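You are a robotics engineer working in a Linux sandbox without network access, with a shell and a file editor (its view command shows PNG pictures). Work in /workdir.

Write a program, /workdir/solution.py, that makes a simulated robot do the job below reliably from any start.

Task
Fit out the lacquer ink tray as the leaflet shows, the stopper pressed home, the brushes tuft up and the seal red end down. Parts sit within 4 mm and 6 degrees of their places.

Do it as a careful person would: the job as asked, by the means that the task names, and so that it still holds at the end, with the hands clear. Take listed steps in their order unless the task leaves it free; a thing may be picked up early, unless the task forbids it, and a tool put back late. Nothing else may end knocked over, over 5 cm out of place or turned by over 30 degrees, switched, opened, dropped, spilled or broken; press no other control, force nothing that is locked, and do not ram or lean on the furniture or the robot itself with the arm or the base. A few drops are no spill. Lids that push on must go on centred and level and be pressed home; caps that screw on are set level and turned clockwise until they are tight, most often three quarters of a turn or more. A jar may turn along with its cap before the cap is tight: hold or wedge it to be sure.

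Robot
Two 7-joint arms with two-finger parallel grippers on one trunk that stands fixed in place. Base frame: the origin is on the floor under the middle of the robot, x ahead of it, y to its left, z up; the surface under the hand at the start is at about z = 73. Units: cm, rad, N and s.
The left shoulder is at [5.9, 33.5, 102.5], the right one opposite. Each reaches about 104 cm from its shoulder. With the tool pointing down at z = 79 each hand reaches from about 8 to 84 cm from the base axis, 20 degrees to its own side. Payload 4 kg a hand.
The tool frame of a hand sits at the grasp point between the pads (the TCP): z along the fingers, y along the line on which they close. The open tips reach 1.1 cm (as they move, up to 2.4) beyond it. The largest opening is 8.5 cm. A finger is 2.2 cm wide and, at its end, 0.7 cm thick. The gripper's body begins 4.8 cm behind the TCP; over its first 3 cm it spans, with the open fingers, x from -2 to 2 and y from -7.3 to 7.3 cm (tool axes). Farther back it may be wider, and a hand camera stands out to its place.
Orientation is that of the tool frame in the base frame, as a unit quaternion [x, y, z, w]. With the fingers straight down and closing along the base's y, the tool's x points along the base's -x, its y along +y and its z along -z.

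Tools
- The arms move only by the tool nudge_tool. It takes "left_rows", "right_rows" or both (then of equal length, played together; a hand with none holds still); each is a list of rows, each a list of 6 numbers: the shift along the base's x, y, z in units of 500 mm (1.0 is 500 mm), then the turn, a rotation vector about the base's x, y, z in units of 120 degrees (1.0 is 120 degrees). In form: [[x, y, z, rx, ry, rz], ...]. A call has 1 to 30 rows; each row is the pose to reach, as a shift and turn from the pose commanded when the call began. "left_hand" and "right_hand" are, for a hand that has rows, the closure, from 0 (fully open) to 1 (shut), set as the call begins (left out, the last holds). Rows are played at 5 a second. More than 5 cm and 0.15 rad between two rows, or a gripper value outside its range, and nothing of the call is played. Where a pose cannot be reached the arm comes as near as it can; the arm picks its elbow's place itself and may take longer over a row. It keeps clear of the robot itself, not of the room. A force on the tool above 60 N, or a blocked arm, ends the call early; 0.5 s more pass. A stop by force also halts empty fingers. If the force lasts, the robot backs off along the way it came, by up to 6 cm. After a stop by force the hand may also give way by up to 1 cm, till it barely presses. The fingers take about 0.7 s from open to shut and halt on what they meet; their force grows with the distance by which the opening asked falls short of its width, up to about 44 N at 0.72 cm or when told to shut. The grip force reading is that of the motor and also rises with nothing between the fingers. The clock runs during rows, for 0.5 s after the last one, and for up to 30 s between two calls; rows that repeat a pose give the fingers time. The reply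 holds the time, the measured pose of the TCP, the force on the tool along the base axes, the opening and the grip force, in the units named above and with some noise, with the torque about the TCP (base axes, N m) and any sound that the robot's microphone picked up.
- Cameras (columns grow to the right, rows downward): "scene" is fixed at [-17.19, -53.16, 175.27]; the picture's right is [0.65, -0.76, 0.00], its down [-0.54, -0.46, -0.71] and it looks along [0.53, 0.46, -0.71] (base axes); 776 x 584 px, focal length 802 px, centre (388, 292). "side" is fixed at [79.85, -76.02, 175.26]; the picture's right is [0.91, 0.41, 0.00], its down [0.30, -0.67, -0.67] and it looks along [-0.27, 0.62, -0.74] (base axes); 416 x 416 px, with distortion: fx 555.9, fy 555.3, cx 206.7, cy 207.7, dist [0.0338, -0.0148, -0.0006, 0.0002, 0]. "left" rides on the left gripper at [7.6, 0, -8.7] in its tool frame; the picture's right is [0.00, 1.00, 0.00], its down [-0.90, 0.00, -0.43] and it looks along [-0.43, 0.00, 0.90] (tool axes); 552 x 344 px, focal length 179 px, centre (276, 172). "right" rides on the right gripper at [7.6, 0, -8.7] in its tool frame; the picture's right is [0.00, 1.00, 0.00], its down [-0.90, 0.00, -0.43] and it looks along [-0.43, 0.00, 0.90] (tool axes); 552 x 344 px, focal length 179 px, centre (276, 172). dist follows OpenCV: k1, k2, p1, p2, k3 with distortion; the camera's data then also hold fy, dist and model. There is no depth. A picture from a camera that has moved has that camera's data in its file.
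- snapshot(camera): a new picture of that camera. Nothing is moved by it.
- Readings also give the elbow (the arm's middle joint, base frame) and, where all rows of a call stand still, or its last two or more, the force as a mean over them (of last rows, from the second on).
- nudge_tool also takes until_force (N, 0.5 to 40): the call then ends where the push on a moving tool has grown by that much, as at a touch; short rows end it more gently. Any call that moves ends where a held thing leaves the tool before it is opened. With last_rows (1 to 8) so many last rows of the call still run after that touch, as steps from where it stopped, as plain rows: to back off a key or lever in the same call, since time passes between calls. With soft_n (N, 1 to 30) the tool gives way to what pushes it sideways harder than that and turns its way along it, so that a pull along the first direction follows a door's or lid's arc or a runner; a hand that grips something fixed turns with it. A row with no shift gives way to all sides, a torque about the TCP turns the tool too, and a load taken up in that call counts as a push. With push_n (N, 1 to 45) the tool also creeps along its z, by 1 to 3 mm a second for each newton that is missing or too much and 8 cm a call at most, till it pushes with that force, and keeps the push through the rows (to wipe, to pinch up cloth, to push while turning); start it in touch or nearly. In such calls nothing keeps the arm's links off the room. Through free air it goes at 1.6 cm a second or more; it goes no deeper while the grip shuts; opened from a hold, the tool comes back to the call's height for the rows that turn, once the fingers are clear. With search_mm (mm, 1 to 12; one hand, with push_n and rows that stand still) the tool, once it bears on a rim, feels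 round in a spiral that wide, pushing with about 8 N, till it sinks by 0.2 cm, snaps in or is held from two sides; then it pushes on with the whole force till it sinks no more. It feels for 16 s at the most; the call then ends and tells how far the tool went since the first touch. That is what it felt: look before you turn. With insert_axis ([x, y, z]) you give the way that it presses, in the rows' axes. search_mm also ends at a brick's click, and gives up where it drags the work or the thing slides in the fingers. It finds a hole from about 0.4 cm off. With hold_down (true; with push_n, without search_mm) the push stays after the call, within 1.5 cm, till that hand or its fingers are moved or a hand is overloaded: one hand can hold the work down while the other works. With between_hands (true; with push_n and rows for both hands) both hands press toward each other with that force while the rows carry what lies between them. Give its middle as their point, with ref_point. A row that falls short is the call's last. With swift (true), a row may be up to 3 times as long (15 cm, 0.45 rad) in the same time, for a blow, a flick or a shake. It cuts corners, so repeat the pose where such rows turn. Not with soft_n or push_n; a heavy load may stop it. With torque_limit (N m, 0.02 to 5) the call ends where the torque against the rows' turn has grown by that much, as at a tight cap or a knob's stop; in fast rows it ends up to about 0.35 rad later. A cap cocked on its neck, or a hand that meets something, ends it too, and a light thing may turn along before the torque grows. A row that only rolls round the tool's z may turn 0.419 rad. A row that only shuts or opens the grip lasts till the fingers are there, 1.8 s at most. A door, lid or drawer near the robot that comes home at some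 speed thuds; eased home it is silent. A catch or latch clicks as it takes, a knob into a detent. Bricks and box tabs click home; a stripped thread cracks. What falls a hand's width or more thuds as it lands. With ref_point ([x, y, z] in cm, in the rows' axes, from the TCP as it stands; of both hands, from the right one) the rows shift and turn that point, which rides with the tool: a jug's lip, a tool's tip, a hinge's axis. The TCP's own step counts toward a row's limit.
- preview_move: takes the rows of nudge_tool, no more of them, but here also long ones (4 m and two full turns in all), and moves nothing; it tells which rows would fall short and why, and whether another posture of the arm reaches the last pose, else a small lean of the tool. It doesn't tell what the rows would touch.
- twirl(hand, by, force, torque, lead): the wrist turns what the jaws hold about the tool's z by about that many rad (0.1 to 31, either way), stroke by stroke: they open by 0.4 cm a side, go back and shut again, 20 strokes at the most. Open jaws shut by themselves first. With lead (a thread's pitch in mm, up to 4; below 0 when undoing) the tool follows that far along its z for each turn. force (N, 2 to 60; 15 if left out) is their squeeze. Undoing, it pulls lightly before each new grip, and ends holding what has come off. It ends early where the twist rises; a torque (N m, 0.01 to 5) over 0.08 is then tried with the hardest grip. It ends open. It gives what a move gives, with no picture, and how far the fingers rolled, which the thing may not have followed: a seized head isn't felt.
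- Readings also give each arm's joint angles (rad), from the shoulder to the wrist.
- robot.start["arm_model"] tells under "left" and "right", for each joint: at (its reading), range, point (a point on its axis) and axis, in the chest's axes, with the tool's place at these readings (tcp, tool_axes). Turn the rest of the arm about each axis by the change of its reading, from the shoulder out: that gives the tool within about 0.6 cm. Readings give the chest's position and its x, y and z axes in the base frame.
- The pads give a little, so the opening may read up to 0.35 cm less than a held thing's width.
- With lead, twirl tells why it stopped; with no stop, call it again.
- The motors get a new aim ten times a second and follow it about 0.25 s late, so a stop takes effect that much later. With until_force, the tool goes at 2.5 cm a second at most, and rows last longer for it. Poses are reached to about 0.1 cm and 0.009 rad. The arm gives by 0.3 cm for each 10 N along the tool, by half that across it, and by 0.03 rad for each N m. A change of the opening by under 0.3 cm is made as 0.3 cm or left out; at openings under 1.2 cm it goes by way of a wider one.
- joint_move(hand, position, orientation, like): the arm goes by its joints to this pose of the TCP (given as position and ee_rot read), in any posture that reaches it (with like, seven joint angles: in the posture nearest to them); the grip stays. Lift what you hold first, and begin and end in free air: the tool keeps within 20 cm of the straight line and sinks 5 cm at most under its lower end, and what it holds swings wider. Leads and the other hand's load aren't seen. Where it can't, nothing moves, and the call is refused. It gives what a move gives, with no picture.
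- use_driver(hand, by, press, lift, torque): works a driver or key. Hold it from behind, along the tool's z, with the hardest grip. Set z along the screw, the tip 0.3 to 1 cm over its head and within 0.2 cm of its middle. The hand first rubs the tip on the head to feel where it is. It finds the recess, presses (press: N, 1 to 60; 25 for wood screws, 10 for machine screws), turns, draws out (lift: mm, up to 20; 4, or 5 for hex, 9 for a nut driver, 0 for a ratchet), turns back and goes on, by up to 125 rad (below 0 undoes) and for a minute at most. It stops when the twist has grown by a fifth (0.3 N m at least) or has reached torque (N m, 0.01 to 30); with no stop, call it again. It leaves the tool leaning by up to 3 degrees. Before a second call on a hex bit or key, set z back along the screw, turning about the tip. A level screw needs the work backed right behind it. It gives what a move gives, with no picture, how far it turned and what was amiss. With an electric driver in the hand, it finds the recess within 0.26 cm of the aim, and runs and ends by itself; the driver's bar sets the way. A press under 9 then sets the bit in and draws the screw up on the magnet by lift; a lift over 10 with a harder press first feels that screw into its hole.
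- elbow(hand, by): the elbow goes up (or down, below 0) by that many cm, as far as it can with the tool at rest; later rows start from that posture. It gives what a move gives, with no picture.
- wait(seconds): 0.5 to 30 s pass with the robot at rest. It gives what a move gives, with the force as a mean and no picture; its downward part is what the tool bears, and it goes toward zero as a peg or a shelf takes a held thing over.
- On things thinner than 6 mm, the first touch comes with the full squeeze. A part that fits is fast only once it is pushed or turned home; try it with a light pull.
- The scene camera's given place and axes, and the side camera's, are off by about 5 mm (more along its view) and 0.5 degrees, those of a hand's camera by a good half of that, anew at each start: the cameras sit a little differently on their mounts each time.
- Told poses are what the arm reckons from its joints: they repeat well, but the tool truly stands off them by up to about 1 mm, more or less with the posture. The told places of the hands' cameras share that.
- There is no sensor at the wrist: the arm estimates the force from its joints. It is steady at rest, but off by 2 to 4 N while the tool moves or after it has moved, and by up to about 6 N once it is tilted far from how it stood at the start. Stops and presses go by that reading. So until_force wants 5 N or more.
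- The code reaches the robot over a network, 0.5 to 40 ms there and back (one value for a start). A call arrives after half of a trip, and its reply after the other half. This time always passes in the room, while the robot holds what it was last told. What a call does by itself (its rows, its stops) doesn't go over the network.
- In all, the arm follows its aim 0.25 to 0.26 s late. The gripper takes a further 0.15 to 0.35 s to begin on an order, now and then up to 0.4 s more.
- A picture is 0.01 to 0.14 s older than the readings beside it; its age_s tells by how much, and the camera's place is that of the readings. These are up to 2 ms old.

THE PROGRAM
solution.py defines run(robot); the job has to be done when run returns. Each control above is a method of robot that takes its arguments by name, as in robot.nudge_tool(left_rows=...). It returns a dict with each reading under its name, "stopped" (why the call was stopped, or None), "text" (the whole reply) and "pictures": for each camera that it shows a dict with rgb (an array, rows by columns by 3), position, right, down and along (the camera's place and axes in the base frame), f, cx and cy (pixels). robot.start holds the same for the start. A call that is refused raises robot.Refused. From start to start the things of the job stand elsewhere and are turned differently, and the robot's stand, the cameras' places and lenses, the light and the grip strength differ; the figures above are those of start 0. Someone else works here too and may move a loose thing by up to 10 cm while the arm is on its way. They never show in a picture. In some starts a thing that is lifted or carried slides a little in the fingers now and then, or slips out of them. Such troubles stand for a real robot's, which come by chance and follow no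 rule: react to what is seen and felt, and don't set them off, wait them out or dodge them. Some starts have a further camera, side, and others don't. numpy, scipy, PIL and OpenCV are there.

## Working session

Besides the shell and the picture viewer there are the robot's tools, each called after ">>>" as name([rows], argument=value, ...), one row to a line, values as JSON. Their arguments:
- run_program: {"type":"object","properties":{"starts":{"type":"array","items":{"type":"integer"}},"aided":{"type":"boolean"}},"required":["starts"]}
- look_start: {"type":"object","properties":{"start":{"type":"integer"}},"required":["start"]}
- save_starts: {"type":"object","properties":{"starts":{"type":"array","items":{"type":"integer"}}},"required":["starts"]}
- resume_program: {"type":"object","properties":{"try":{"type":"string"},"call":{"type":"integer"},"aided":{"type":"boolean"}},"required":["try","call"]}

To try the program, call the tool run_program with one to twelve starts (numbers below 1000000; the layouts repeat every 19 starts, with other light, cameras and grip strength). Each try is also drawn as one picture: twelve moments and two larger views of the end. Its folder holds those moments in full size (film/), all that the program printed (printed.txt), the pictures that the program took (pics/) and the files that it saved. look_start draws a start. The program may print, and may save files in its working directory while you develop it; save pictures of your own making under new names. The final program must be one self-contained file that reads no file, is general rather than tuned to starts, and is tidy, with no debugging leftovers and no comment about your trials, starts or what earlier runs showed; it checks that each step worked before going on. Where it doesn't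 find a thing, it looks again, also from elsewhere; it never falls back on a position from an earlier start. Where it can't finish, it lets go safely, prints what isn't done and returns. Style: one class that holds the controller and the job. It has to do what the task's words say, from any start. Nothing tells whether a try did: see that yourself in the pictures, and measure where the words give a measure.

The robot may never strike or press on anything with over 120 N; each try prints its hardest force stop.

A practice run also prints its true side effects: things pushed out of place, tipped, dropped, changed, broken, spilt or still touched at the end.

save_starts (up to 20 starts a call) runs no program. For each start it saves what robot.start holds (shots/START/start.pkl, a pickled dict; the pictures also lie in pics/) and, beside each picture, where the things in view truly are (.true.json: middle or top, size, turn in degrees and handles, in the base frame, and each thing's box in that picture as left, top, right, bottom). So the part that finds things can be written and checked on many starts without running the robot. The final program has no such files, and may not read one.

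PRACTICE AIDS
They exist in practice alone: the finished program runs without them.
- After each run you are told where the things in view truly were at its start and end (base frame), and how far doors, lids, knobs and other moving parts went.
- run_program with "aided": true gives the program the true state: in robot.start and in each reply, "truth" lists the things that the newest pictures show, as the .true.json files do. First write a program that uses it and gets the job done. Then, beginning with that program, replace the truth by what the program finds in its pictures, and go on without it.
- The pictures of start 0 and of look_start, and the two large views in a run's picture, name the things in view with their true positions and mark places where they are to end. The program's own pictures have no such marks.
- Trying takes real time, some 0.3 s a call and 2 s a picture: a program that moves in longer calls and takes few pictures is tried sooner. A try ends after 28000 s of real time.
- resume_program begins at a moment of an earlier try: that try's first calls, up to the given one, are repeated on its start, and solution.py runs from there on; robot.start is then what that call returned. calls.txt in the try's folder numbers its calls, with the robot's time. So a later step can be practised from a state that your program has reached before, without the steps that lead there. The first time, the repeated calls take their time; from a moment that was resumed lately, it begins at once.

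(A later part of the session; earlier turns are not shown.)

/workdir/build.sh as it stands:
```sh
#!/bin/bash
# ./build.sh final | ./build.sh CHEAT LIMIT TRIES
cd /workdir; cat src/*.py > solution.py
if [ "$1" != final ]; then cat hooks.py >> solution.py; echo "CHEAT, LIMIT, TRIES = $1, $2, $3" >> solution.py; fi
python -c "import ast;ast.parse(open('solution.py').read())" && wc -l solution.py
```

```bash
cd /workdir && sed -n 268,520p src/f_job.py
```

```text
        trials = [polish(clearest(sights, part, pose, 2), part, pose, leeway(part, 0.7), floors, True, 3) for pose in trials]
        best = max((settle(clearest(sights, part, pose, 4), part, pose, 0.4, floors)
                    for pose in sorted(trials, key=promise)[-(count + 2) // 3:]), key=promise)
        return best, judge(clearest(sights, part, best, 4), part, best)

    def overlook(self, hand, yaw=0.0):
        """Looks down on this hand's half of the board from four places."""
        self.use(hand)
        views = []
        for outward, ahead in ((28, 0), (28, 15), (12, 15), (10, 0)):
            self.visit(self.board @ upright(-SIDE[hand] * outward, ahead, 24.0, 90 + yaw), FULL_GAP)
            views.append(self.look())
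        return views

    def find_tray(self):
        """Finds the tray from where the hands stand, or else from further places."""
        views, places = [self.look(hand) for hand in SIDE], [(45.0, -12.0), (65.0, -5.0), (55.0, -30.0)]
        while True:
            pose, totals = self.find("tray", views, ((25, 85), (-35, 35)))
            if quality(totals) > SEEN:
                return flat(pose, TABLE_HEIGHT + BOARD)
            if not places:
                raise RuntimeError("the tray is not to be seen")
            self.use("left")
            self.use("right")
            self.visit(upright(*places.pop(0), 102.0))
            views.append(self.look())

    def correct_camera(self, views):
        """Learns the working camera's true place and its colours from these views of the board."""
        self.cameras[self.hand] = calibrate(views, self.cameras[self.hand])
        for view in views:
            view.pose = view.tool @ self.cameras[self.hand]
        self.board_colours[self.hand] = np.median(np.vstack(
            [sight.view.colours[::2, ::2][sight.expected == 1] for sight in self.sights("tray", views)]), 0)
        for view in views:
            view.features = None

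    def discover(self, names):
        """Finds these parts in turn in the survey's views. Returns how much of the pictures they explain together."""
        self.poses = {name: pose for name, pose in self.poses.items() if name not in names}
        self.missing.difference_update(names)
        explained = 0.0
        for name in names:
            self.poses[name], totals = self.find(name, self.survey_views, self.board_area())
            self.since[name], explained = 0, explained + merit(totals)
            if quality(totals) < GLIMPSED:
                self.missing.add(name)
        return explained

    def survey(self):
        """Finds the tray, corrects both cameras, and finds all the parts. One divider can pass for the other."""
        self.poses["tray"], self.since["tray"] = self.find_tray(), 0
        self.lay_board(self.poses["tray"])
        for hand in SIDE:
            views = self.overlook(hand)
            self.visit(self.board @ upright(0.0, -3.0, 12.0, 90 + 170 * SIDE[hand]))
            views.append(self.look())
            self.correct_camera(views)
            self.survey_views += views
        pose = settle(self.sights("tray", self.survey_views), self.parts["tray"], self.board, 0.5, self.floors("tray"))
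        self.poses["tray"] = flat(pose, self.board[2, 3])
        self.lay_board(self.poses["tray"])
        self.discover(list(self.parts)[1:])
        self.discover(max(itertools.permutations(("short divider", "long divider")), key=self.discover))
        for name in sorted(self.missing):
            self.locate(name)

    def board_area(self):
        return around(carry(self.board, np.array([2.5, 4.0, 0.0])), 22.0, 38.0)

    def peek(self, name, earlier=(), wide=False):
        """Looks at a thing, or widely at the ground round it, from a telling side unlike the earlier views."""
        part, pose, relief = self.parts[name], self.poses[name], self.relief(without=name)
        if wide:
            pose = shift(z=self.board[2, 3] - carry(pose, part.middle)[2]) @ pose
        target, aspects = carry(pose, part.middle), pose[:3, :3] @ part.aspects.T
        options = [(yaw, rise, lean, stretch) for yaw in range(0, 360, 15) for rise in (25, 40, 55, 70)
                   for lean in (0, 20, 40) if -30 < 65 - rise - lean < 16 for stretch in (1.0, 1.25, 1.6, 2.0, 2.6)]
        tools = np.array([upright(0, 0, 0, yaw, lean) for yaw, _, lean, _ in options])
        ways = np.array([-(turn("z", yaw) @ turn("y", rise))[:3, 0] for yaw, rise, _, _ in options])
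        stretches = np.array(options)[:, 3]
        eyes = ways * stretches[:, None] * (22.0 if wide else max(9.0, 0.75 * part.size.max()))
        tools[:, :3, 3] = target + eyes - carry(tools, self.cameras["left"][:3, 3])
        cost = 3 * np.log(stretches) - (4 * ways[:, 2] if wide else 3 * (ways @ aspects).max(1))
        local = carry(inverse(tools @ self.cameras["left"]) @ pose, part.edges.points[::7])
        cost += 8 * ((abs(local[..., :2] / local[..., 2:] - (0.0, -0.3)) > (1.3, 0.6)).any(-1)).mean(-1)
        cost += sum(2 * np.maximum(ways @ unit(view.pose[:3, 3] - target), 0) ** 6 for view in earlier)
        cost += 4 * (headroom(widened(relief, 0.3), target + np.linspace(0.1, 1, 30)[:, None] * eyes[:, None]) < 0)
        points = carry(np.float32(tools), np.vstack(gripper_points(LOOK_GAP)[1:]))
        cost[headroom(widened(self.relief(), 1.5), points) < (6.0 if wide else 1.5)] = np.inf
        self.travel(self.choose(tools, cost), LOOK_GAP)
        return self.look()

    def nearest(self, name, count):
        """The sights of the newest view and of the nearest other ones that were taken since a thing last moved."""
        *older, newest = self.recent(name)
        middle = carry(self.poses[name], self.parts[name].middle)
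        older = [view for view in older if angle(middle - view.pose[:3, 3], view.pose[:3, 2]) < 42]
        older.sort(key=lambda view: np.linalg.norm(middle - view.pose[:3, 3]))
        return self.sights(name, [newest, *older[:count - 1]])

    def track(self, name):
        """Fits a thing anew with the newest view. Returns whether that shows it, at its place or moved from it."""
        part, pose, floors, sights = self.parts[name], self.poses[name], self.floors(name), self.nearest(name, 3)
        found, _ = self.find(name, [sights[0].view], around(carry(pose, part.middle), 11.0, 11.0), 3)
        guesses = [pose, found] if 0.4 < apart(part, pose, found) < 1.5 else [pose]
        if part.size.max() < 3.0:
            spot = shift(*carry(pose, part.middle)[:2], pose[2, 3])
            guesses += [spot @ turn("z", yaw) @ laid(part, part.attitudes[0]) for yaw in range(0, 360, 45)]
        guesses = [polish(sights, part, each, leeway(part, 0.3), floors, True, 4) for each in guesses]
        pose = settle(sights, part, max(guesses, key=lambda each: merit(judge(sights, part, each))), 0.3, floors)
        seen = max(settle(sights[:1], part, pose, 0.5, floors), found, key=lambda each: merit(judge(sights[:1], part, each)))
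        nudged = align(sights[:1], part, pose, springs([0.1] * 3 + [0.5] * 3))
        joint, alone = (judge(sights[:1], part, each) for each in (nudged, seen))
        if not (borne_out(joint) or borne_out(alone)):
            return False
        if (quality(alone) > quality(joint) + 0.15 or not borne_out(joint)) and apart(part, pose, seen) > 0.3:
            pose, self.since[name] = seen, sights[0].view.number
        twins = (pose @ np.array([np.eye(4), *part.twins])[:, None] @ part.symmetries).reshape(-1, 4, 4)
        self.put(name, twins[(twins * self.poses[name])[:, :3, :3].sum((1, 2)).argmax()])
        return True

    def search(self, name, earlier_searches):
        """Looks for a missing thing: at first round its last place, then all over the board from changing sides."""
        self.since[name] = max(self.since[name], self.count - 1)
        if not earlier_searches:
            self.peek(name, [self.peek(name, wide=True)], wide=True)
            area = around(carry(self.poses[name], self.parts[name].middle), 14.0, 14.0)
            pose, totals = self.find(name, self.recent(name), area)
        if earlier_searches or quality(totals) < SEEN:
            for hand in SIDE:
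                self.overlook(hand, (0.0, 60.0, -60.0)[earlier_searches % 3])
            pose, totals = self.find(name, self.recent(name), self.board_area())
        if quality(totals) > GLIMPSED:
            self.put(name, pose)
            self.missing.discard(name)

    def resolve(self, name, trust=0.0):
        """Chooses among a thing's pose and its twins. Returns whether the choice is clear."""
        pose, clear = likeliest(self.nearest(name, 3), self.parts[name], self.poses[name], trust)
        self.put(name, pose)
        return clear

    def locate(self, name):
        """Looks at a thing from close by, from several sides if need be, until its pose is beyond doubt."""
        views, searches = [], 0
        while name not in self.missing or searches < 3:
            if name in self.missing:
                self.search(name, searches)
                views, searches = [], searches + 1
                continue
            views.append(self.peek(name, views or self.views[-1:]))
            if not self.track(name):
                self.missing.add(name)
            elif self.resolve(name) or len(views) == 3:
                return
        raise RuntimeError(f"the {name} is not to be found")

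    # ---- planning

    def seat(self, name):
        return self.poses[self.parts[name].host] @ self.parts[name].seat

    def transfer(self, name, source, target, allowance=0.0, skew=np.eye(4)):
        """The best way to take a part at one pose and let go of it at another, or up to the allowance above.

        With a skew the fingers come turned, to reach further or to find room, and the part follows as they shut.
        """
        part, relief = self.parts[name], self.relief(without=name)
        frames = [squared(part, pose) @ part.symmetries for pose in (source, target)]
        sites, allowances = [site_of(relief, placed(pose, part.solids)) for pose in (source, target)], (0.1, allowance)
        best = None
        for pinch, hand in itertools.product(part.pinches, SIDE):
            grasps, own = grasps_of(part, pinch)
            pads = shift(z=fingertip(pinch.width) - 0.7)
            skews = pads @ skew @ inverse(pads), np.eye(4)
            ends = [self.discomfort(hand, poses @ grasps[:, grasps.shape[1] // 2, None] @ each)
                    for poses, each in zip(frames, skews)]
            turns, places = np.nonzero(np.isfinite(own + sum(table.min(1) for table in ends)[:, None]))
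            grasps, own, ends = grasps[turns, places], own[turns, places], [table[turns] for table in ends]
            for table, poses, each, site, drop in zip(ends, frames, skews, sites, allowances):
                tips = carry(np.float32(grasps @ each), gripper_points(pinch.width)[0]).reshape(-1, 3)
                room = headroom(site.shut, carry(np.float32(poses), tips).reshape(len(poses), len(own), 16, 3))
                table[room.T < 0.12 - drop] = np.inf

            def examine(end, rows, columns):
                tools = frames[end][columns] @ grasps[rows] @ skews[end]
                cost, gaps, _ = fit_at(sites[end], tools, pinch.width, allowances[end])
                beyond = np.isinf(postures(hand, tools)[1] + postures(hand, shift(z=HOVER) @ tools)[1])
                return np.where(beyond, np.inf, cost), gaps, tools

            found = cheapest(own, ends, lambda *index: examine(*index)[0], best.cost if best else np.inf)
            if found:
                cost, row, columns = found
                _, (gap,), (tool,) = examine(0, [row], columns[:1])
                best = SimpleNamespace(cost=cost, hand=hand, tool=tool, gap=gap, pinch=pinch, grasp=grasps[row],
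                                       target=target, allowance=allowance, skew=skew)
        return best

    def resting_places(self, name):
        """Poses on the bare board, well clear of all else, in which a part can be set down."""
        part, relief = self.parts[name], self.relief(without=name)
        room = CELL * cv2.distanceTransform(np.uint8(abs(relief - self.board[2, 3]) < 0.05), cv2.DIST_L2, 5)
        spot = RELIEF_ORIGIN + CELL * np.array(np.unravel_index(room.argmax(), room.shape))
        attitudes = {tuple(np.round((attitude @ twin)[2, :3], 1) + 0.0): attitude @ twin
                     for twin in (*part.twins, np.eye(4)) for attitude in part.attitudes}
        poses = [shift(*spot, self.board[2, 3]) @ turn("z", yaw) @ laid(part, attitude)
                 for attitude in attitudes.values() if abs(attitude[2, :3]) @ part.size < 6 * part.size.min()
                 for yaw in range(0, 360, 45)]
        return [pose for pose in poses if headroom(relief, carry(pose, part.edges.points)) > -0.05]

    def plan(self, name):
        """The next transfer of a part: into its seat, or to a place from which it can be taken in a better way."""
        source, seat, allowance = self.poses[name], self.seat(name), self.parts[name].allowance
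        rolls = [turn("x", roll) for roll in (0, -8, 8, -16, 16)]
        direct = next(filter(None, (self.transfer(name, source, seat, allowance, roll) for roll in rolls)), None)
        if direct and (direct.cost < 6.5 or name in self.staged):
            return direct
        stages = []
        for place in self.resting_places(name):
            onward = self.transfer(name, place, seat, allowance)
            if onward or angle(place[2, :3], source[2, :3]) < 35:
                stages.append((onward.cost if onward else np.inf, place))
        stages.sort(key=lambda stage: stage[0])
        for skew in [turn("z", twist) for twist in (0, -20, 20, -35, 35)] + rolls[1:]:
            for cost, place in stages:
                if direct and direct.cost < cost + 1.5:
                    break
                first = self.transfer(name, source, place, 0.0, skew)
                if first and not (direct and direct.cost < first.cost + 1.5):
                    return first
            if direct:
                return direct
        raise RuntimeError("the fingers cannot take it where it lies")

    def placing(self, targets, allowance):
        """The best of these poses for the part as it is held, with the opening and the height for letting go."""
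        part, relief, options = self.parts[self.held], self.relief(), []
        for target in targets:
            tools = target @ part.symmetries @ inverse(self.hold)
            cost, gaps, drops = fit_at(site_of(relief, placed(target, part.solids)), tools, self.width, allowance)
            cost += self.discomfort(self.hand, tools)
            best = cost.argmin()
            options.append(SimpleNamespace(cost=cost[best], target=target, symmetry=part.symmetries[best],
                                           gap=gaps[best], drop=drops[best]))
        if not options or min(option.cost for option in options) == np.inf:
            raise RuntimeError("it cannot be set down as it is held")
        return min(options, key=lambda option: option.cost)

    # ---- handling

    def approach(self, name):
```

```bash
cd /workdir && cat hooks.py lg.sh && ./build.sh False 1300 5
```

```text
# ======================================================================= development only
import pickle, sys, time, traceback
np.set_printoptions(precision=2, suppress=True, linewidth=250)
_NAME = {'purple inkstone': 'inkstone', 'ink stick rest': 'rest', 'vermilion ink stick': 'ink stick', 'copper water dropper': 'dropper',
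         'seal paste pot': 'pot', 'blue porcelain lid': 'lid', 'walnut brush stand': 'stand', 'bamboo writing brush': 'bamboo brush',
         'black writing brush': 'black brush', 'red writing brush': 'red brush', 'green stone seal': 'seal', 'brass stopper': 'stopper',
         'lacquer ink tray': 'tray'}
_Q = []
_quality = quality
def quality(totals, trust=0.0):
    _Q.append(_quality(totals, trust)); return _Q[-1]
class TimeUp(Exception): pass
class DevJob(InkTrayJob):
    def __init__(s, robot):
        s.logf = open('log.txt', 'w'); s.states = []; s.truth = {}; s.events = []; s.name = ''; s.verbose = False; s.given_up = set()
        class Tap:
            def __getattr__(_, k): return getattr(robot, k)
            def snapshot(_, camera): s.snap = robot.snapshot(camera=camera); return s.snap
        super().__init__(Tap())
    def p(s, *a): print('%5.0f' % s.reading['t'], *a, file=s.logf, flush=True)
    def ev(s, *a): s.p('!!', *a); s.events.append('%.0f ' % s.reading['t'] + ' '.join(map(str, a)))
    def q(s): r = np.array(_Q); _Q.clear(); return r
    def err(s, n):
        t = s.truth.get(n)
        if t is None or n not in s.poses: return ''
        part, pose = s.parts[n], s.poses[n]; per = 360 / len(part.symmetries)
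        dy = (np.degrees(np.arctan2(pose[1, 0], pose[0, 0])) - t['yaw'] + per / 2) % per - per / 2 if per > 20 else 0
        return 'err %s yaw %.1f tilt %.1f/%d' % (carry(pose, part.middle) - t['centre'], dy, np.degrees(np.arccos(np.clip(pose[2, 2], -1, 1))), t['tilt'])
    def command(s, control, **k):
        if s.reading['t'] > LIMIT: raise TimeUp
        try: super().command(control, **k)
        finally:
            r, h = s.reading, s.hand; sound = [x for x in r if 'sound' in x or 'heard' in x]
            if r['stopped'] or sound or s.verbose or k.get('until_force', 9.0) != 9.0 or control != 'nudge_tool':
                s.p('    ', control[:5], h[0], {a: b for a, b in k.items() if a in ('until_force', 'push_n')}, np.array(r[h + '_position']), 'F', r[h + '_force'], 'T', r[h + '_ft_torque'], 'gap', r[h + '_finger_gap'], r[h + '_finger_force'],
                    (r['stopped'] or '').split('): ')[-1][:45], [(x, r[x]) for x in sound])
                if sound and 'snap' not in str(r[sound[0]]): s.ev('sound', r[sound[0]])
            extra = [l for l in r['text'].split('\n') if l and l.split(':')[0] not in r and not l.startswith('stopped')]
            if extra: s.p('     text', ' | '.join(extra)[:200])
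    def look(s, hand=None):
        v = super().look(hand); hand = v.hand
        for t in s.snap.get('truth') or []: s.truth[_NAME.get(t['name'], t['name'])] = t
        s.states.append(dict(tag=sys._getframe(1).f_code.co_name, name=s.name, hand=hand, tool=v.tool, gap=v.gap, number=v.number, t=s.reading['t'],
                             poses=dict(s.poses), since=dict(s.since), done=list(s.done), more=dict(missing=set(s.missing), staged=set(s.staged)), cameras=dict(s.cameras), board=s.board, colours=dict(s.board_colours),
                             held=s.held, hold=s.hold, grasp=s.grasp, width=s.width, truth=dict(s.truth), joints=s.reading[hand + '_joint angles'],
                             lens={k: x for k, x in s.snap['pictures'][hand].items() if k != 'rgb'}))
        s.p('  look', v.number, s.states[-1]['tag'], hand[0]); _Q.clear()
        return v
    def travel(s, goal, gap=None):
        super().travel(goal, gap); d = difference(s.tool(), goal); a, c = postures(s.hand, goal)
        s.p('    travel', s.hand[0], goal[:3, 3], goal[:3, 2], 'miss', d[:3], np.round(d[3:] * 1000), 'q', np.array(s.reading[s.hand + '_joint angles']), a[4:], 'c %.1f' % c)
    def sweep_to(s, goal, gap=None):
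        t = s.reading['t']; r = super().sweep_to(goal, gap)
        if not r: s.ev('no sweep', s.name, 'held' * bool(s.held), 'moved' * (t != s.reading['t'])); s.p('    from', s.tool()[:3, 3], s.tool()[:3, 2], s.reading[s.hand + '_joint angles'], 'to', goal[:3, 3], goal[:3, 2])
        return r
    def trim(s, goal, slack):
        s.trims = [difference(s.tool(), goal)]; super().trim(goal, slack)
        s.p('    trim %.2f' % slack, len(s.trims) - 1, ' '.join('%d' % x for x in np.round(s.trims[-1] * [100, 100, 100, 1000, 1000, 1000])))
    def correct_camera(s, views):
        c = s.cameras[s.hand]; super().correct_camera(views); s.p('cal', s.hand, difference(np.eye(4), inverse(c) @ s.cameras[s.hand]) * [1, 1, 1, 57, 57, 57], s.err('tray'))
    def find(s, n, views, area, count=10):
        pose, fit = super().find(n, views, area, count)
        if count < 10: _Q.clear(); quality(fit); return pose, fit
        old = s.poses.get(n); s.poses[n] = pose; s.p('find', n, len(views), 'q %.2f m %.0f' % (quality(fit), merit(fit)), s.err(n)); _Q.clear()
        if old is None: del s.poses[n]
        else: s.poses[n] = old
        return pose, fit
    def track(s, n):
        r = super().track(n); s.p('  track', n, r, s.q(), s.err(n)); return r
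    def search(s, n, k): s.ev('search', n, k); super().search(n, k)
    def pass_over(s, n):
        s.ev('pass', n); s.verbose = True
        try: super().pass_over(n)
        finally: s.verbose = False
    def set_down(s, places): s.ev('set down', s.held); super().set_down(places)
    def resolve(s, n, trust=0.0):
        r = super().resolve(n, trust); s.p('  resolve', n, r, s.err(n)); t = s.truth.get(n); part = s.parts[n]
        if t and t['tilt'] < 45 and part.twins:
            c = [s.poses[n] @ w for w in (np.eye(4), *part.twins)]
            k = int(np.argmin([min(np.linalg.norm(difference(p @ y, turn('z', t['yaw']))[3:]) for y in part.symmetries) for p in c]))
            if np.linalg.norm(difference(c[0], c[k])[3:]) > 0.08: s.ev('twin wrong', n, bool(r), round(np.degrees(np.linalg.norm(difference(c[0], c[k])[3:]))))
        return r
    def take(s, n, plan):
        s.p('take', n, plan.hand, 'cost %.1f' % plan.cost, 'lean %.0f' % angle(plan.tool[:3, 2], np.array([0, 0, -1.])), 'gap', plan.gap, 'skew' * int(plan.skew[1, 1] < 1), 'grasp', plan.grasp[:3, 3], plan.grasp[:3, 2], s.err(n))
        super().take(n, plan); s.p('  held', s.gap(), s.reading[s.hand + '_finger_force'], s.reading[s.hand + '_force'])
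    def sight_load(s, view, touched=False):
        g = s.grasp; super().sight_load(view, touched); pads = shift(z=fingertip(s.width) - .8); d = difference(pads, s.hold @ inverse(g) @ pads)
        s.p('  load', s.q(), d[:3], np.degrees(d[3:]), s.err(s.held))
        if not np.allclose(s.grasp, g, atol=0.003): s.ev('slid', s.held, d[:3], np.round(np.degrees(d[4]), 1))
    def sight_seat(s, n, view):
        old = s.seat(n)
        try: seat = super().sight_seat(n, view)
        finally: q = s.q()
        d = difference(old, seat); s.p('  seat', q, d[:3], np.degrees(d[3:]), s.err(s.parts[n].host)); return seat
    def glide(s, goal, pace=1.5, **k):
        r = super().glide(goal, pace, **k)
        if sys._getframe(1).f_code.co_name == 'trim': s.trims.append(difference(s.tool(), goal))
        if s.held and 'until_force' in k and sys._getframe(1).f_code.co_name == 'insert':
            h = (s.poses[s.held] - s.seat(s.held))[:3, 3]; s.p('  sunk to', h); s.probes += 1
        return r
    def insert(s, n):
        s.probes = 0
        try: return super().insert(n)
        finally:
            if s.probes > 1: s.ev('probes', n, s.probes)
    def press(s, n):
        s.verbose = True
        try: super().press(n)
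        finally: s.verbose = False
    def seated(s, n, view):
        r = super().seated(n, view); s.p('  seated', n, r, s.q(), 'misfit %.2f' % s.misfit(n, s.poses[n], s.seat(n)), s.err(n))
        if not r: s.ev('unseated', n)
        return r
    def attempt(s, n):
        s.p('=== attempt', n); s.tries += 1
        if s.tries > TRIES: raise StopIteration
        try: return super().attempt(n)
        except RuntimeError as e: s.ev('FAIL', n, str(e)[:60]); raise
    def fit(s, n):
        s.name = n; s.tries = 0
        if n in s.given_up: return
        try: super().fit(n)
        except (RuntimeError, StopIteration): s.ev('GAVE UP', n); s.given_up.add(n)
def run(robot):
    job = DevJob(robot)
    try: job.run()
    except TimeUp: job.ev('TIME UP')
    except Exception: job.ev(traceback.format_exc()[-500:])
    finally:
        pickle.dump(job.states, open('states.pkl', 'wb')); open('events.txt', 'w').write('\n'.join(job.events) + '\n'); print(len(job.events), 'events, t', job.reading['t'], 'cpu', round(time.process_time()))
#!/bin/bash
# lg.sh run from to [grep -v pattern]
awk -v a=$2 -v b=$3 '$1>=a && $1<=b' /workdir/runs/$1/log.txt | grep -v -E "${4:-travel|look }" | sed -E 's/ +/ /g; s/\[ /[/g; s/the force on the tool changed by as much as a/FORCE/; s/ \[\]$//; s/\{.until_force.: ([0-9]+).0\}/u\1/; s/ T \[[^]]*\]//' | cut -c1-${W:-150}
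2031 solution.py
```

>>> run_program(starts=[35,27,38,40,41,44], aided=true)

```text
start 35: the program ran to its end; ended at 712 s after 407 calls; force stops 0; side effects: none; picture: runs/015_start35/film.png
truly, at the start (base frame, cm): short divider middle [61.4, -16.2, 74.6], turned -87.0 degrees; long divider middle [69.0, 2.0, 74.6], turned -90.0 degrees; purple inkstone middle [42.3, 17.9, 75.1], turned -75.0 degrees; ink stick rest middle [44.8, 31.3, 75.1], turned 148.0 degrees; vermilion ink stick middle [65.3, 16.5, 75.0], turned -37.0 degrees; copper water dropper middle [56.5, 31.0, 75.6], turned -90.0 degrees; seal paste pot middle [43.5, -20.5, 75.1], turned -90.0 degrees; blue porcelain lid middle [53.8, -27.8, 75.2], turned 138.0 degrees; walnut brush stand middle [50.0, -13.0, 75.7], turned -90.0 degrees; bamboo writing brush middle [65.0, -15.0, 83.8], turned -90.0 degrees; black writing brush middle [65.0, -21.0, 83.0], turned -90.0 degrees; red writing brush middle [65.0, -27.0, 82.1], turned -90.0 degrees; green stone seal middle [66.1, -35.0, 73.8], turned 179.0 degrees; brass stopper middle [54.9, 13.3, 74.6], turned -132.0 degrees; lacquer ink tray middle [51.0, 2.0, 74.9], turned -90.0 degrees; ink kit board middle [55.0, 2.0, 75.0], turned -90.0 degrees
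truly, at the end (base frame, cm): short divider middle [53.5, 4.3, 75.2], turned -90.0 degrees; long divider middle [51.0, 4.3, 75.2], turned 0.0 degrees; purple inkstone middle [47.8, 1.2, 75.7], turned -90.0 degrees; ink stick rest middle [47.8, 7.6, 75.7], turned 90.0 degrees; vermilion ink stick middle [47.9, 7.7, 77.1], turned -89.0 degrees; copper water dropper middle [56.8, 1.0, 76.2], turned -90.0 degrees; seal paste pot middle [56.9, 7.5, 75.7], turned -60.0 degrees; blue porcelain lid middle [56.9, 7.5, 77.7], turned 168.0 degrees; walnut brush stand middle [50.9, -4.5, 76.3], turned -90.0 degrees; bamboo writing brush middle [57.1, -4.5, 84.9], turned -106.0 degrees; black writing brush middle [53.0, -4.5, 84.1], turned -60.0 degrees; red writing brush middle [48.8, -4.5, 83.2], turned 90.0 degrees; green stone seal middle [44.6, -4.5, 78.5], turned -179.0 degrees; brass stopper middle [56.8, 1.2, 78.4], turned -127.0 degrees; striped cloth middle [56.5, 51.3, 75.7], its own corners [[66.4, 56.1, 74.8], [69.6, 51.6, 74.4], [47.5, 39.5, 73.0], [46.9, 56.4, 73.0]], 29% lying open
The ink tray is fitted out.
6 events, t 711.6 cpu 135

start 27: the program ran to its end; ended at 753 s after 425 calls; force stops 0; side effects: none; picture: runs/015_start27/film.png
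truly, at the start (base frame, cm): short divider middle [75.0, -8.0, 74.6], turned -90.0 degrees; long divider middle [79.0, -8.0, 74.6], turned -90.0 degrees; purple inkstone middle [57.5, 8.5, 75.1], turned -90.0 degrees; ink stick rest middle [53.8, 20.2, 75.1], turned -68.0 degrees; vermilion ink stick middle [76.7, 13.2, 75.0], turned 121.0 degrees; copper water dropper middle [71.5, 22.0, 75.6], turned 77.0 degrees; seal paste pot middle [66.4, -41.3, 75.1], turned 78.0 degrees; blue porcelain lid middle [54.8, -29.8, 75.2], turned -156.0 degrees; walnut brush stand middle [60.0, -23.0, 75.7], turned -90.0 degrees; bamboo writing brush middle [75.0, -25.0, 83.8], turned -90.0 degrees; black writing brush middle [75.0, -31.0, 83.0], turned -90.0 degrees; red writing brush middle [75.0, -37.0, 82.1], turned -90.0 degrees; green stone seal middle [51.3, -39.4, 77.0], turned -55.0 degrees; brass stopper middle [72.8, 5.6, 74.6], turned 58.0 degrees; lacquer ink tray middle [61.0, -8.0, 74.9], turned -90.0 degrees; ink kit board middle [65.0, -8.0, 75.0], turned -90.0 degrees
truly, at the end (base frame, cm): short divider middle [63.6, -5.6, 75.2], turned -90.0 degrees; long divider middle [61.0, -5.6, 75.2], turned 0.0 degrees; purple inkstone middle [57.9, -8.9, 75.7], turned -90.0 degrees; ink stick rest middle [57.8, -2.4, 75.7], turned -90.0 degrees; vermilion ink stick middle [57.8, -2.4, 77.1], turned -90.0 degrees; copper water dropper middle [66.8, -8.9, 76.2], turned -91.0 degrees; seal paste pot middle [66.7, -2.5, 75.7], turned 151.0 degrees; blue porcelain lid middle [66.7, -2.5, 77.7], turned -142.0 degrees; walnut brush stand middle [61.0, -14.4, 76.3], turned -90.0 degrees; bamboo writing brush middle [67.4, -14.4, 84.9], turned -75.0 degrees; black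 writing brush middle [63.1, -14.4, 84.1], turned -75.0 degrees; red writing brush middle [58.9, -14.4, 83.2], turned -75.0 degrees; green stone seal middle [54.7, -14.4, 78.5], turned 90.0 degrees; brass stopper middle [66.8, -8.8, 78.4], turned 99.0 degrees; striped cloth middle [66.5, 41.3, 75.7], its own corners [[76.4, 46.1, 74.8], [79.6, 41.6, 74.4], [57.5, 29.5, 73.0], [56.9, 46.4, 73.0]], 29% lying open; cloth box middle [60.0, 76.5, 75.5], turned -90.0 degrees
The ink tray is fitted out.
9 events, t 753.5 cpu 138

start 38: the program ran to its end; ended at 1261 s after 651 calls; force stops 0; side effects: none; picture: runs/015_start38/film.png
truly, at the start (base frame, cm): short divider middle [65.0, 7.0, 74.6], turned -90.0 degrees; long divider middle [69.0, 7.0, 74.6], turned -90.0 degrees; purple inkstone middle [42.8, 23.3, 75.1], turned 104.0 degrees; ink stick rest middle [54.9, 26.5, 75.1], turned -26.0 degrees; vermilion ink stick middle [68.5, 27.2, 74.6], turned -150.0 degrees; copper water dropper middle [60.9, 38.8, 75.6], turned 118.0 degrees; seal paste pot middle [47.0, -19.0, 75.1], turned 77.0 degrees; blue porcelain lid middle [71.9, -19.2, 74.9], turned -88.0 degrees; walnut brush stand middle [50.0, -8.0, 75.7], turned -90.0 degrees; bamboo writing brush middle [65.0, -10.0, 83.8], turned -90.0 degrees; black writing brush middle [65.0, -16.0, 83.0], turned -90.0 degrees; red writing brush middle [65.0, -22.0, 82.1], turned -90.0 degrees; green stone seal middle [57.2, -21.2, 77.0], turned -158.0 degrees; brass stopper middle [69.3, 38.1, 74.6], turned 3.0 degrees; lacquer ink tray middle [51.0, 7.0, 74.9], turned -90.0 degrees; ink kit board middle [55.0, 7.0, 75.0], turned -90.0 degrees
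truly, at the end (base frame, cm): short divider middle [53.6, 9.4, 75.2], turned -90.0 degrees; long divider middle [51.0, 9.4, 75.2], turned 0.0 degrees; purple inkstone middle [47.9, 6.2, 75.7], turned -89.0 degrees; ink stick rest middle [47.9, 12.5, 75.7], turned -90.0 degrees; vermilion ink stick middle [48.0, 12.5, 77.1], turned -90.0 degrees; copper water dropper middle [56.9, 6.1, 76.2], turned -90.0 degrees; seal paste pot middle [56.7, 12.6, 75.7], turned 106.0 degrees; blue porcelain lid middle [56.7, 12.7, 77.7], turned -42.0 degrees; walnut brush stand middle [51.2, 0.4, 76.3], turned -90.0 degrees; bamboo writing brush middle [57.4, 0.5, 84.9], turned -90.0 degrees; black writing brush middle [57.7, 9.7, 76.8], turned 108.0 degrees; red writing brush middle [49.0, 0.4, 83.2], turned -89.0 degrees; green stone seal middle [44.8, 0.4, 78.5], turned -89.0 degrees; brass stopper middle [56.9, 6.2, 78.4], turned -110.0 degrees; striped cloth middle [56.5, 56.3, 75.7], its own corners [[66.4, 61.1, 74.8], [69.6, 56.6, 74.4], [47.5, 44.5, 73.0], [46.9, 61.4, 73.0]], 29% lying open
Not done: black brush
28 events, t 1260.8 cpu 328

start 40: the program ran to its end; ended at 729 s after 424 calls; force stops 0; side effects: none; picture: runs/015_start40/film.png
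truly, at the start (base frame, cm): short divider middle [60.0, 2.0, 74.6], turned -90.0 degrees; long divider middle [57.9, 5.9, 74.6], turned -92.0 degrees; purple inkstone middle [45.9, 16.9, 75.1], turned -73.0 degrees; ink stick rest middle [41.3, 31.7, 75.1], turned 22.0 degrees; vermilion ink stick middle [61.0, 22.1, 75.0], turned 163.0 degrees; copper water dropper middle [51.5, 30.4, 75.6], turned -176.0 degrees; seal paste pot middle [46.7, -19.6, 75.1], turned -6.0 degrees; blue porcelain lid middle [40.7, -29.1, 75.2], turned -32.0 degrees; walnut brush stand middle [45.0, -13.0, 75.7], turned -90.0 degrees; bamboo writing brush middle [60.0, -15.0, 83.8], turned -90.0 degrees; black writing brush middle [60.0, -21.0, 83.0], turned -90.0 degrees; red writing brush middle [60.0, -27.0, 82.1], turned -90.0 degrees; green stone seal middle [65.6, -11.7, 77.0], turned -179.0 degrees; brass stopper middle [62.7, 32.6, 74.6], turned 105.0 degrees; lacquer ink tray middle [46.0, 2.0, 74.9], turned -90.0 degrees; ink kit board middle [50.0, 2.0, 75.0], turned -90.0 degrees
truly, at the end (base frame, cm): short divider middle [48.6, 4.4, 75.2], turned -90.0 degrees; long divider middle [46.0, 4.3, 75.2], turned 0.0 degrees; purple inkstone middle [42.8, 1.2, 75.7], turned -90.0 degrees; ink stick rest middle [42.9, 7.5, 75.7], turned -90.0 degrees; vermilion ink stick middle [42.9, 7.4, 77.4], turned -90.0 degrees; copper water dropper middle [51.8, 1.0, 76.2], turned -90.0 degrees; seal paste pot middle [51.8, 7.5, 75.7], turned -22.0 degrees; blue porcelain lid middle [51.8, 7.5, 77.7], turned -16.0 degrees; walnut brush stand middle [46.1, -4.5, 76.3], turned -90.0 degrees; bamboo writing brush middle [52.5, -4.5, 84.9], turned -105.0 degrees; black writing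 brush middle [48.2, -4.5, 84.1], turned -30.0 degrees; red writing brush middle [44.0, -4.5, 83.2], turned -60.0 degrees; green stone seal middle [39.9, -4.6, 78.5], turned 180.0 degrees; brass stopper middle [51.8, 1.2, 78.4], turned 92.0 degrees; striped cloth middle [51.5, 51.3, 75.7], its own corners [[61.4, 56.1, 74.8], [64.6, 51.6, 74.4], [42.5, 39.5, 73.0], [41.9, 56.4, 73.0]], 29% lying open
The ink tray is fitted out.
11 events, t 728.6 cpu 141

start 41: the program ran to its end; ended at 723 s after 419 calls; force stops 0; side effects: none; picture: runs/015_start41/film.png
truly, at the start (base frame, cm): short divider middle [58.2, -6.6, 74.6], turned -81.0 degrees; long divider middle [64.0, -13.0, 74.6], turned -90.0 degrees; purple inkstone middle [42.5, 3.5, 75.1], turned -90.0 degrees; ink stick rest middle [45.4, 12.4, 75.1], turned -74.0 degrees; vermilion ink stick middle [55.0, 16.1, 74.6], turned -11.0 degrees; copper water dropper middle [67.6, 13.9, 75.3], turned 46.0 degrees; seal paste pot middle [67.1, -41.9, 74.9], turned 147.0 degrees; blue porcelain lid middle [37.0, -47.0, 74.9], turned -8.0 degrees; walnut brush stand middle [46.8, -40.9, 75.7], turned -178.0 degrees; bamboo writing brush middle [60.0, -30.0, 83.8], turned -90.0 degrees; black writing brush middle [60.0, -36.0, 83.0], turned -90.0 degrees; red writing brush middle [60.0, -42.0, 82.1], turned -90.0 degrees; green stone seal middle [55.7, -25.6, 77.0], turned -89.0 degrees; brass stopper middle [54.5, 8.2, 74.6], turned 50.0 degrees; lacquer ink tray middle [46.0, -13.0, 74.9], turned -90.0 degrees; ink kit board middle [50.0, -13.0, 75.0], turned -90.0 degrees
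truly, at the end (base frame, cm): short divider middle [48.6, -10.6, 75.2], turned -90.0 degrees; long divider middle [46.1, -10.6, 75.2], turned 0.0 degrees; purple inkstone middle [42.8, -13.9, 75.7], turned -90.0 degrees; ink stick rest middle [42.8, -7.5, 75.7], turned -89.0 degrees; vermilion ink stick middle [42.9, -7.4, 77.1], turned -89.0 degrees; copper water dropper middle [51.7, -14.0, 76.2], turned -89.0 degrees; seal paste pot middle [51.7, -7.5, 75.7], turned 164.0 degrees; blue porcelain lid middle [51.6, -7.5, 77.7], turned 97.0 degrees; walnut brush stand middle [46.0, -19.5, 76.3], turned -90.0 degrees; bamboo writing brush middle [52.4, -19.5, 84.9], turned -80.0 degrees; black writing brush middle [48.1, -19.5, 84.1], turned -45.0 degrees; red writing brush middle [43.9, -19.5, 83.2], turned -45.0 degrees; green stone seal middle [39.8, -19.6, 78.5], turned 90.0 degrees; brass stopper middle [51.7, -13.9, 78.4], turned 96.0 degrees; striped cloth middle [51.5, 36.3, 75.7], its own corners [[61.4, 41.1, 74.8], [64.6, 36.6, 74.4], [42.5, 24.5, 73.0], [41.9, 41.4, 73.0]], 29% lying open; cloth box middle [45.0, 71.5, 75.5], turned -90.0 degrees
The ink tray is fitted out.
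11 events, t 723.4 cpu 144

start 44: the program ran to its end; ended at 707 s after 408 calls; force stops 0; side effects: none; picture: runs/015_start44/film.png
truly, at the start (base frame, cm): short divider middle [65.0, 2.0, 74.6], turned -90.0 degrees; long divider middle [69.0, 2.0, 74.6], turned -90.0 degrees; purple inkstone middle [47.5, 18.5, 75.1], turned -90.0 degrees; ink stick rest middle [45.6, 32.7, 75.1], turned 23.0 degrees; vermilion ink stick middle [60.5, 15.3, 75.0], turned -69.0 degrees; copper water dropper middle [58.3, 33.6, 75.6], turned -124.0 degrees; seal paste pot middle [40.6, -24.7, 75.1], turned 81.0 degrees; blue porcelain lid middle [51.5, -28.8, 75.2], turned -99.0 degrees; walnut brush stand middle [52.0, -12.1, 75.7], turned -100.0 degrees; bamboo writing brush middle [65.0, -15.0, 83.8], turned -90.0 degrees; black writing brush middle [65.0, -21.0, 83.0], turned -90.0 degrees; red writing brush middle [65.0, -27.0, 82.1], turned -90.0 degrees; green stone seal middle [71.6, -32.2, 76.1], turned 136.0 degrees; brass stopper middle [62.5, 22.8, 74.6], turned -34.0 degrees; lacquer ink tray middle [51.0, 2.0, 74.9], turned -90.0 degrees; ink kit board middle [55.0, 2.0, 75.0], turned -90.0 degrees
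truly, at the end (base frame, cm): short divider middle [53.6, 4.4, 75.2], turned -90.0 degrees; long divider middle [51.1, 4.4, 75.2], turned 0.0 degrees; purple inkstone middle [47.9, 1.2, 75.7], turned -90.0 degrees; ink stick rest middle [47.8, 7.6, 75.7], turned -91.0 degrees; vermilion ink stick middle [47.9, 7.7, 77.1], turned -91.0 degrees; copper water dropper middle [56.7, 1.2, 76.2], turned -89.0 degrees; seal paste pot middle [56.8, 7.6, 75.7], turned 126.0 degrees; blue porcelain lid middle [56.8, 7.6, 77.7], turned -54.0 degrees; walnut brush stand middle [51.0, -4.4, 76.3], turned -90.0 degrees; bamboo writing brush middle [57.3, -4.4, 84.9], turned -45.0 degrees; black writing brush middle [53.1, -4.3, 84.1], turned -76.0 degrees; red writing brush middle [48.8, -4.4, 83.2], turned 90.0 degrees; green stone seal middle [44.6, -4.3, 78.5], turned -90.0 degrees; brass stopper middle [56.7, 1.3, 78.4], turned -107.0 degrees; striped cloth middle [56.5, 51.3, 75.7], its own corners [[66.4, 56.1, 74.8], [69.6, 51.6, 74.4], [47.5, 39.5, 73.0], [46.9, 56.4, 73.0]], 29% lying open
The ink tray is fitted out.
7 events, t 707.3 cpu 139
```

```bash
cd /workdir && for s in 35 27 38 40 41 44; do echo "== $s"; cat runs/015_start$s/events.txt; done
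```

```text
== 35
342 set down stopper
358 no sweep stopper  
358 no sweep stopper  
594 probes black brush 4
658 slid seal [0.   0.03 0.01] 5.1
660 slid seal [-0.15  0.03 -0.02] -4.9
== 27
0 no sweep   
0 no sweep   
100 FAIL short divider it slipped from the fingers
101 search short divider 0
153 probes short divider 2
354 FAIL lid it slipped from the fingers
354 search lid 0
422 set down stopper
572 no sweep bamboo brush  
== 38
291 no sweep lid held 
291 no sweep lid held 
331 set down stopper
341 no sweep stopper  
502 probes bamboo brush 2
531 slid black brush [ 0.15 -0.    0.29] -0.7
535 slid black brush [-0.    0.    0.01] 0.2
538 slid black brush [0.01 0.   0.01] -1.1
542 slid black brush [ 0.01 -0.    0.01] 0.5
577 probes black brush 12
577 FAIL black brush it does not go in
578 set down black brush
583 search tray 0
625 search tray 1
687 search tray 2
748 FAIL black brush the tray is not to be found
751 search tray 0
782 search tray 1
854 search tray 2
914 search stand 0
951 search black brush 0
1012 FAIL black brush the fingers cannot take it where it lies
1031 FAIL black brush the fingers cannot take it where it lies
1050 search black brush 0
1090 search black brush 1
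1126 FAIL black brush the fingers cannot take it where it lies
1136 GAVE UP black brush
1174 probes red brush 3
== 40
306 set down stopper
310 FAIL stopper it slipped from the fingers
311 search stopper 0
339 set down stopper
342 FAIL stopper it slipped from the fingers
343 search stopper 0
378 slid stopper [0.08 0.   0.1 ] -2.4
486 no sweep bamboo brush  
557 slid black brush [ 0.07 -0.02  0.15] -0.7
583 probes black brush 6
685 unseated ink stick
== 41
152 FAIL inkstone it slipped from the fingers
153 search inkstone 0
336 slid lid [ 0.07 -0.    0.25] 0.5
360 set down stopper
382 FAIL stopper it slipped from the fingers
383 search stopper 0
533 slid bamboo brush [ 0.09 -0.    0.11] -0.6
547 probes bamboo brush 2
661 slid seal [-0.04  0.02  0.01] -4.3
663 slid seal [-0.03  0.02  0.02] 0.9
678 probes seal 3
== 44
120 slid long divider [ 0.17 -0.01  0.44] 1.7
312 set down stopper
600 probes seal 2
644 unseated black brush
650 unseated black brush
680 slid black brush [0.18 0.   0.18] -1.8
690 probes black brush 2
```

```bash
cd /workdir && W=200 ./lg.sh 015_start38 505 630 | head -120
```

```text
 516 track black brush True [0.68 0.7 0.68 0.7 0.7 ] err [0.3 -0.16 -0.02] yaw 0.0 tilt 0.0/0
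 516 resolve black brush True err [0.3 -0.16 -0.02] yaw 0.0 tilt 0.0/0
 519 track black brush True [0.65 0.72 0.7 0.72 0.72] err [0.32 -0.17 -0.1 ] yaw 0.0 tilt 0.3/0
 519 resolve black brush True err [0.32 -0.17 -0.1 ] yaw 0.0 tilt 0.3/0
 519 take black brush left cost 1.5 lean 30 gap 2.6 grasp [-0.7 0. 8.97] [0.5 0. -0.87] err [0.32 -0.17 -0.1 ] yaw 0.0 tilt 0.3/0
 519 trim 0.20 0 7 -3 -10 -6 -1 5
 522 nudge l u8 [64.65 -15.99 83.17] F [1.3, 1.4, 2.2] gap 2.64 0.1
 522 trim 0.14 0 -1 0 0 3 2 -5
 525 held 0.97 31.6 [2.6, 0.8, 0.5]
 531 load [] [0.15 -0. 0.29] [0. -0.66 -0. ] err [0.26 0.13 -0.42] yaw 0.0 tilt 0.5/1
 531 !! slid black brush [0.15 -0. 0.29] -0.7
 531 seat [0.69 0.69] [0.02 -0.15 0.02] [0.2 0.08 -0.2 ] err [0.01 -0.11 -0. ] yaw 0.2 tilt 0.0/0
 532 trim 0.16 1 -6 -1 5 -2 4 0
 532 load [] [-0.01 0. 0.01] [-0. -0.9 0. ] err [0.28 0.19 -0.43] yaw 0.0 tilt 0.3/1
 532 seat [0.71 0.71] [0. -0.03 -0.01] [0.21 -0. 0.11] err [0.01 -0.14 -0. ] yaw 0.3 tilt 0.0/0
 533 trim 0.06 1 5 2 -5 -2 2 -5
 534 nudge l u6 [52.76 -0.23 86.99] F [1.0, -0.2, 3.4] gap 0.97 32.0 the force on the tool changed by as much as w
 534 sunk to [-0.05 -0.05 2.29]
 535 load [] [-0. 0. 0.01] [0.01 0.18 -0. ] err [0.26 0.13 -0.02] yaw 0.0 tilt 0.8/1
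 535 !! slid black brush [-0. 0. 0.01] 0.2
 535 seat [0.63 0.63] [0.03 0.04 0.03] [0.22 -0.03 0.07] err [0.04 -0.1 -0. ] yaw 0.4 tilt 0.0/0
 536 trim 0.06 1 -1 -1 2 1 -6 3
 538 nudge l u6 [52.87 -0.13 86.95] F [-0.3, 1.3, 2.4] gap 0.97 32.2 the force on the tool changed by as much as w
 538 sunk to [-0.02 -0.01 2.66]
 538 load [] [0.01 0. 0.01] [0. -1.14 -0. ] err [0.23 0.18 -0.01] yaw 0.0 tilt 1.0/0
 538 !! slid black brush [0.01 0. 0.01] -1.1
 538 seat [0.64 0.64] [-0.01 -0.01 0.02] [0.23 -0.04 -0.1 ] err [0.03 -0.1 -0. ] yaw 0.3 tilt 0.0/0
 540 trim 0.06 2 3 -7 6 4 1 2
 541 nudge l u6 [52.92 -0.04 86.96] F [-0.4, 1.9, 1.7] gap 0.97 31.5 the force on the tool changed by as much as w
 541 sunk to [0.06 0.09 2.72]
 542 load [] [0.01 -0. 0.01] [-0.02 0.49 0.01] err [0.19 0.17 -0.02] yaw 0.0 tilt 0.5/1
 542 !! slid black brush [0.01 -0. 0.01] 0.5
 542 seat [0.67 0.67] [0. 0.01 0.01] [0.25 -0. 0.02] err [0.03 -0.08 -0. ] yaw 0.3 tilt 0.0/0
 543 trim 0.06 1 2 -2 -5 5 3 4
 544 nudge l u6 [52.82 -0.15 86.97] F [-0.2, 1.1, 0.4] gap 0.97 32.1 the force on the tool changed by as much as w
 544 sunk to [-0.01 -0.1 2.72]
 545 load [] [0. 0. 0.01] [0. 0.36 -0. ] err [0.27 0.14 -0.01] yaw 0.0 tilt 0.9/1
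 545 seat [0.65 0.65] [-0.01 -0.03 0.02] [0.21 -0.03 0.05] err [0.02 -0.11 -0. ] yaw 0.3 tilt 0.0/0
 546 trim 0.06 1 1 2 10 -1 2 4
 547 nudge l u6 [52.9 -0.25 86.96] F [0.1, 1.1, -0.1] gap 0.97 31.3 the force on the tool changed by as much as w
 547 sunk to [0.09 -0.13 2.7 ]
 548 load [] [-0. 0. 0.01] [-0.01 -0.04 0. ] err [0.25 0.08 -0.01] yaw 0.0 tilt 0.7/1
 548 seat [0.66 0.66] [-0. -0.03 0.01] [0.21 -0.01 -0.18] err [0.02 -0.13 -0. ] yaw 0.2 tilt 0.0/0
 549 trim 0.06 1 0 5 -3 -4 2 1
 550 nudge l u6 [52.75 -0.15 86.96] F [0.0, 1.7, 0.6] gap 0.97 31.6 the force on the tool changed by as much as w
 550 sunk to [-0.11 0.02 2.71]
 551 load [] [0. -0. 0.01] [-0.01 0.25 0.01] err [0.19 0.18 0.05] yaw 0.0 tilt 0.2/2
 551 seat [0.66 0.66] [0.03 0.02 0.02] [0.22 -0.01 0.08] err [0.04 -0.11 -0. ] yaw 0.2 tilt 0.0/0
 552 trim 0.06 1 -4 0 7 -1 -4 -7
 553 nudge l u6 [53.07 -0.06 86.96] F [-2.1, 1.9, 0.0] gap 0.97 31.8 the force on the tool changed by as much as w
 553 sunk to [0.16 0.06 2.71]
 554 load [] [0.01 0. 0.01] [-0.03 1.14 0.01] err [0.22 0.14 0.04] yaw 0.0 tilt 0.9/2
 554 seat [0.66 0.66] [0. 0.01 0.01] [0.23 0. 0.09] err [0.04 -0.11 -0. ] yaw 0.3 tilt 0.0/0
 556 trim 0.06 2 -4 4 -10 -3 0 -5
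 557 nudge l u6 [52.65 -0.34 86.97] F [-1.4, 1.9, 1.7] gap 0.97 32.2 the force on the tool changed by as much as w
 557 sunk to [-0.22 -0.2 2.74]
 558 load [] [0.01 0. 0.01] [-0.02 0.87 0.01] err [0.19 0.17 -0.05] yaw 0.0 tilt 0.6/1
 558 seat [0.65 0.64] [0.01 -0.03 0.03] [0.22 -0.03 -0.05] err [0.05 -0.14 -0. ] yaw 0.3 tilt 0.0/0
 560 trim 0.06 3 -1 3 6 -1 0 2
 561 nudge l u6 [52.92 -0.3 86.96] F [0.0, 0.2, -0.3] gap 0.97 31.3 the force on the tool changed by as much as w
 561 sunk to [0.05 -0.15 2.7 ]
 562 load [] [0. 0. 0.01] [-0.01 0.13 0. ] err [0.27 0.09 0.04] yaw 0.0 tilt 1.0/1
 562 seat [0.64 0.64] [0.02 0.02 0.03] [0.21 -0.01 -0. ] err [0.07 -0.11 -0. ] yaw 0.3 tilt 0.0/0
 564 trim 0.06 2 -7 -1 0 4 -3 2
 565 nudge l u6 [52.97 0.05 86.95] F [1.2, 0.3, -0.3] gap 0.97 31.8 the force on the tool changed by as much as w
 565 sunk to [0.06 0.12 2.71]
 566 load [] [0.01 0. 0.01] [0. 0.86 -0. ] err [0.23 0.2 0.05] yaw 0.0 tilt 0.3/2
 566 seat [0.68 0.68] [0.03 0.02 0.01] [0.25 0.01 0.13] err [0.09 -0.09 -0. ] yaw 0.4 tilt 0.0/0
 568 trim 0.06 3 -3 1 3 -7 0 5
 569 nudge l u6 [52.81 -0.11 86.94] F [-0.9, 2.5, -0.3] gap 0.97 32.0 the force on the tool changed by as much as w
 569 sunk to [-0.11 0.04 2.73]
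 570 load [] [0. -0. 0.01] [-0. 0.54 -0. ] err [0.27 0.1 0.02] yaw 0.0 tilt 0.9/1
 570 seat [0.68 0.68] [-0.03 -0.05 0.02] [0.22 -0.01 -0.15] err [0.06 -0.14 -0. ] yaw 0.2 tilt 0.0/0
 575 trim 0.06 6 2 0 -7 1 -2 2
 576 nudge l u6 [53.03 -0.14 86.95] F [-1.9, 0.9, 3.0] gap 0.97 32.0 the force on the tool changed by as much as w
 576 sunk to [0.14 -0.01 2.72]
 577 !! probes black brush 12
 577 !! FAIL black brush it does not go in
 578 !! set down black brush
 580 nudge l u6 [53.02 -0.13 86.93] F [0.0, 1.5, 1.8] gap 0.97 31.3 the force on the tool changed by as much as w
 583 === attempt black brush
 583 !! search tray 0
 601 find tray 2 q 0.69 m 1156 err [0. -0.06 -0.07] yaw 0.1 tilt 0.2/0
 625 track tray False [0.04 0.04 0.04 0.04 0.04] err [0. -0.06 -0.07] yaw 0.1 tilt 0.2/0
 625 !! search tray 1
```

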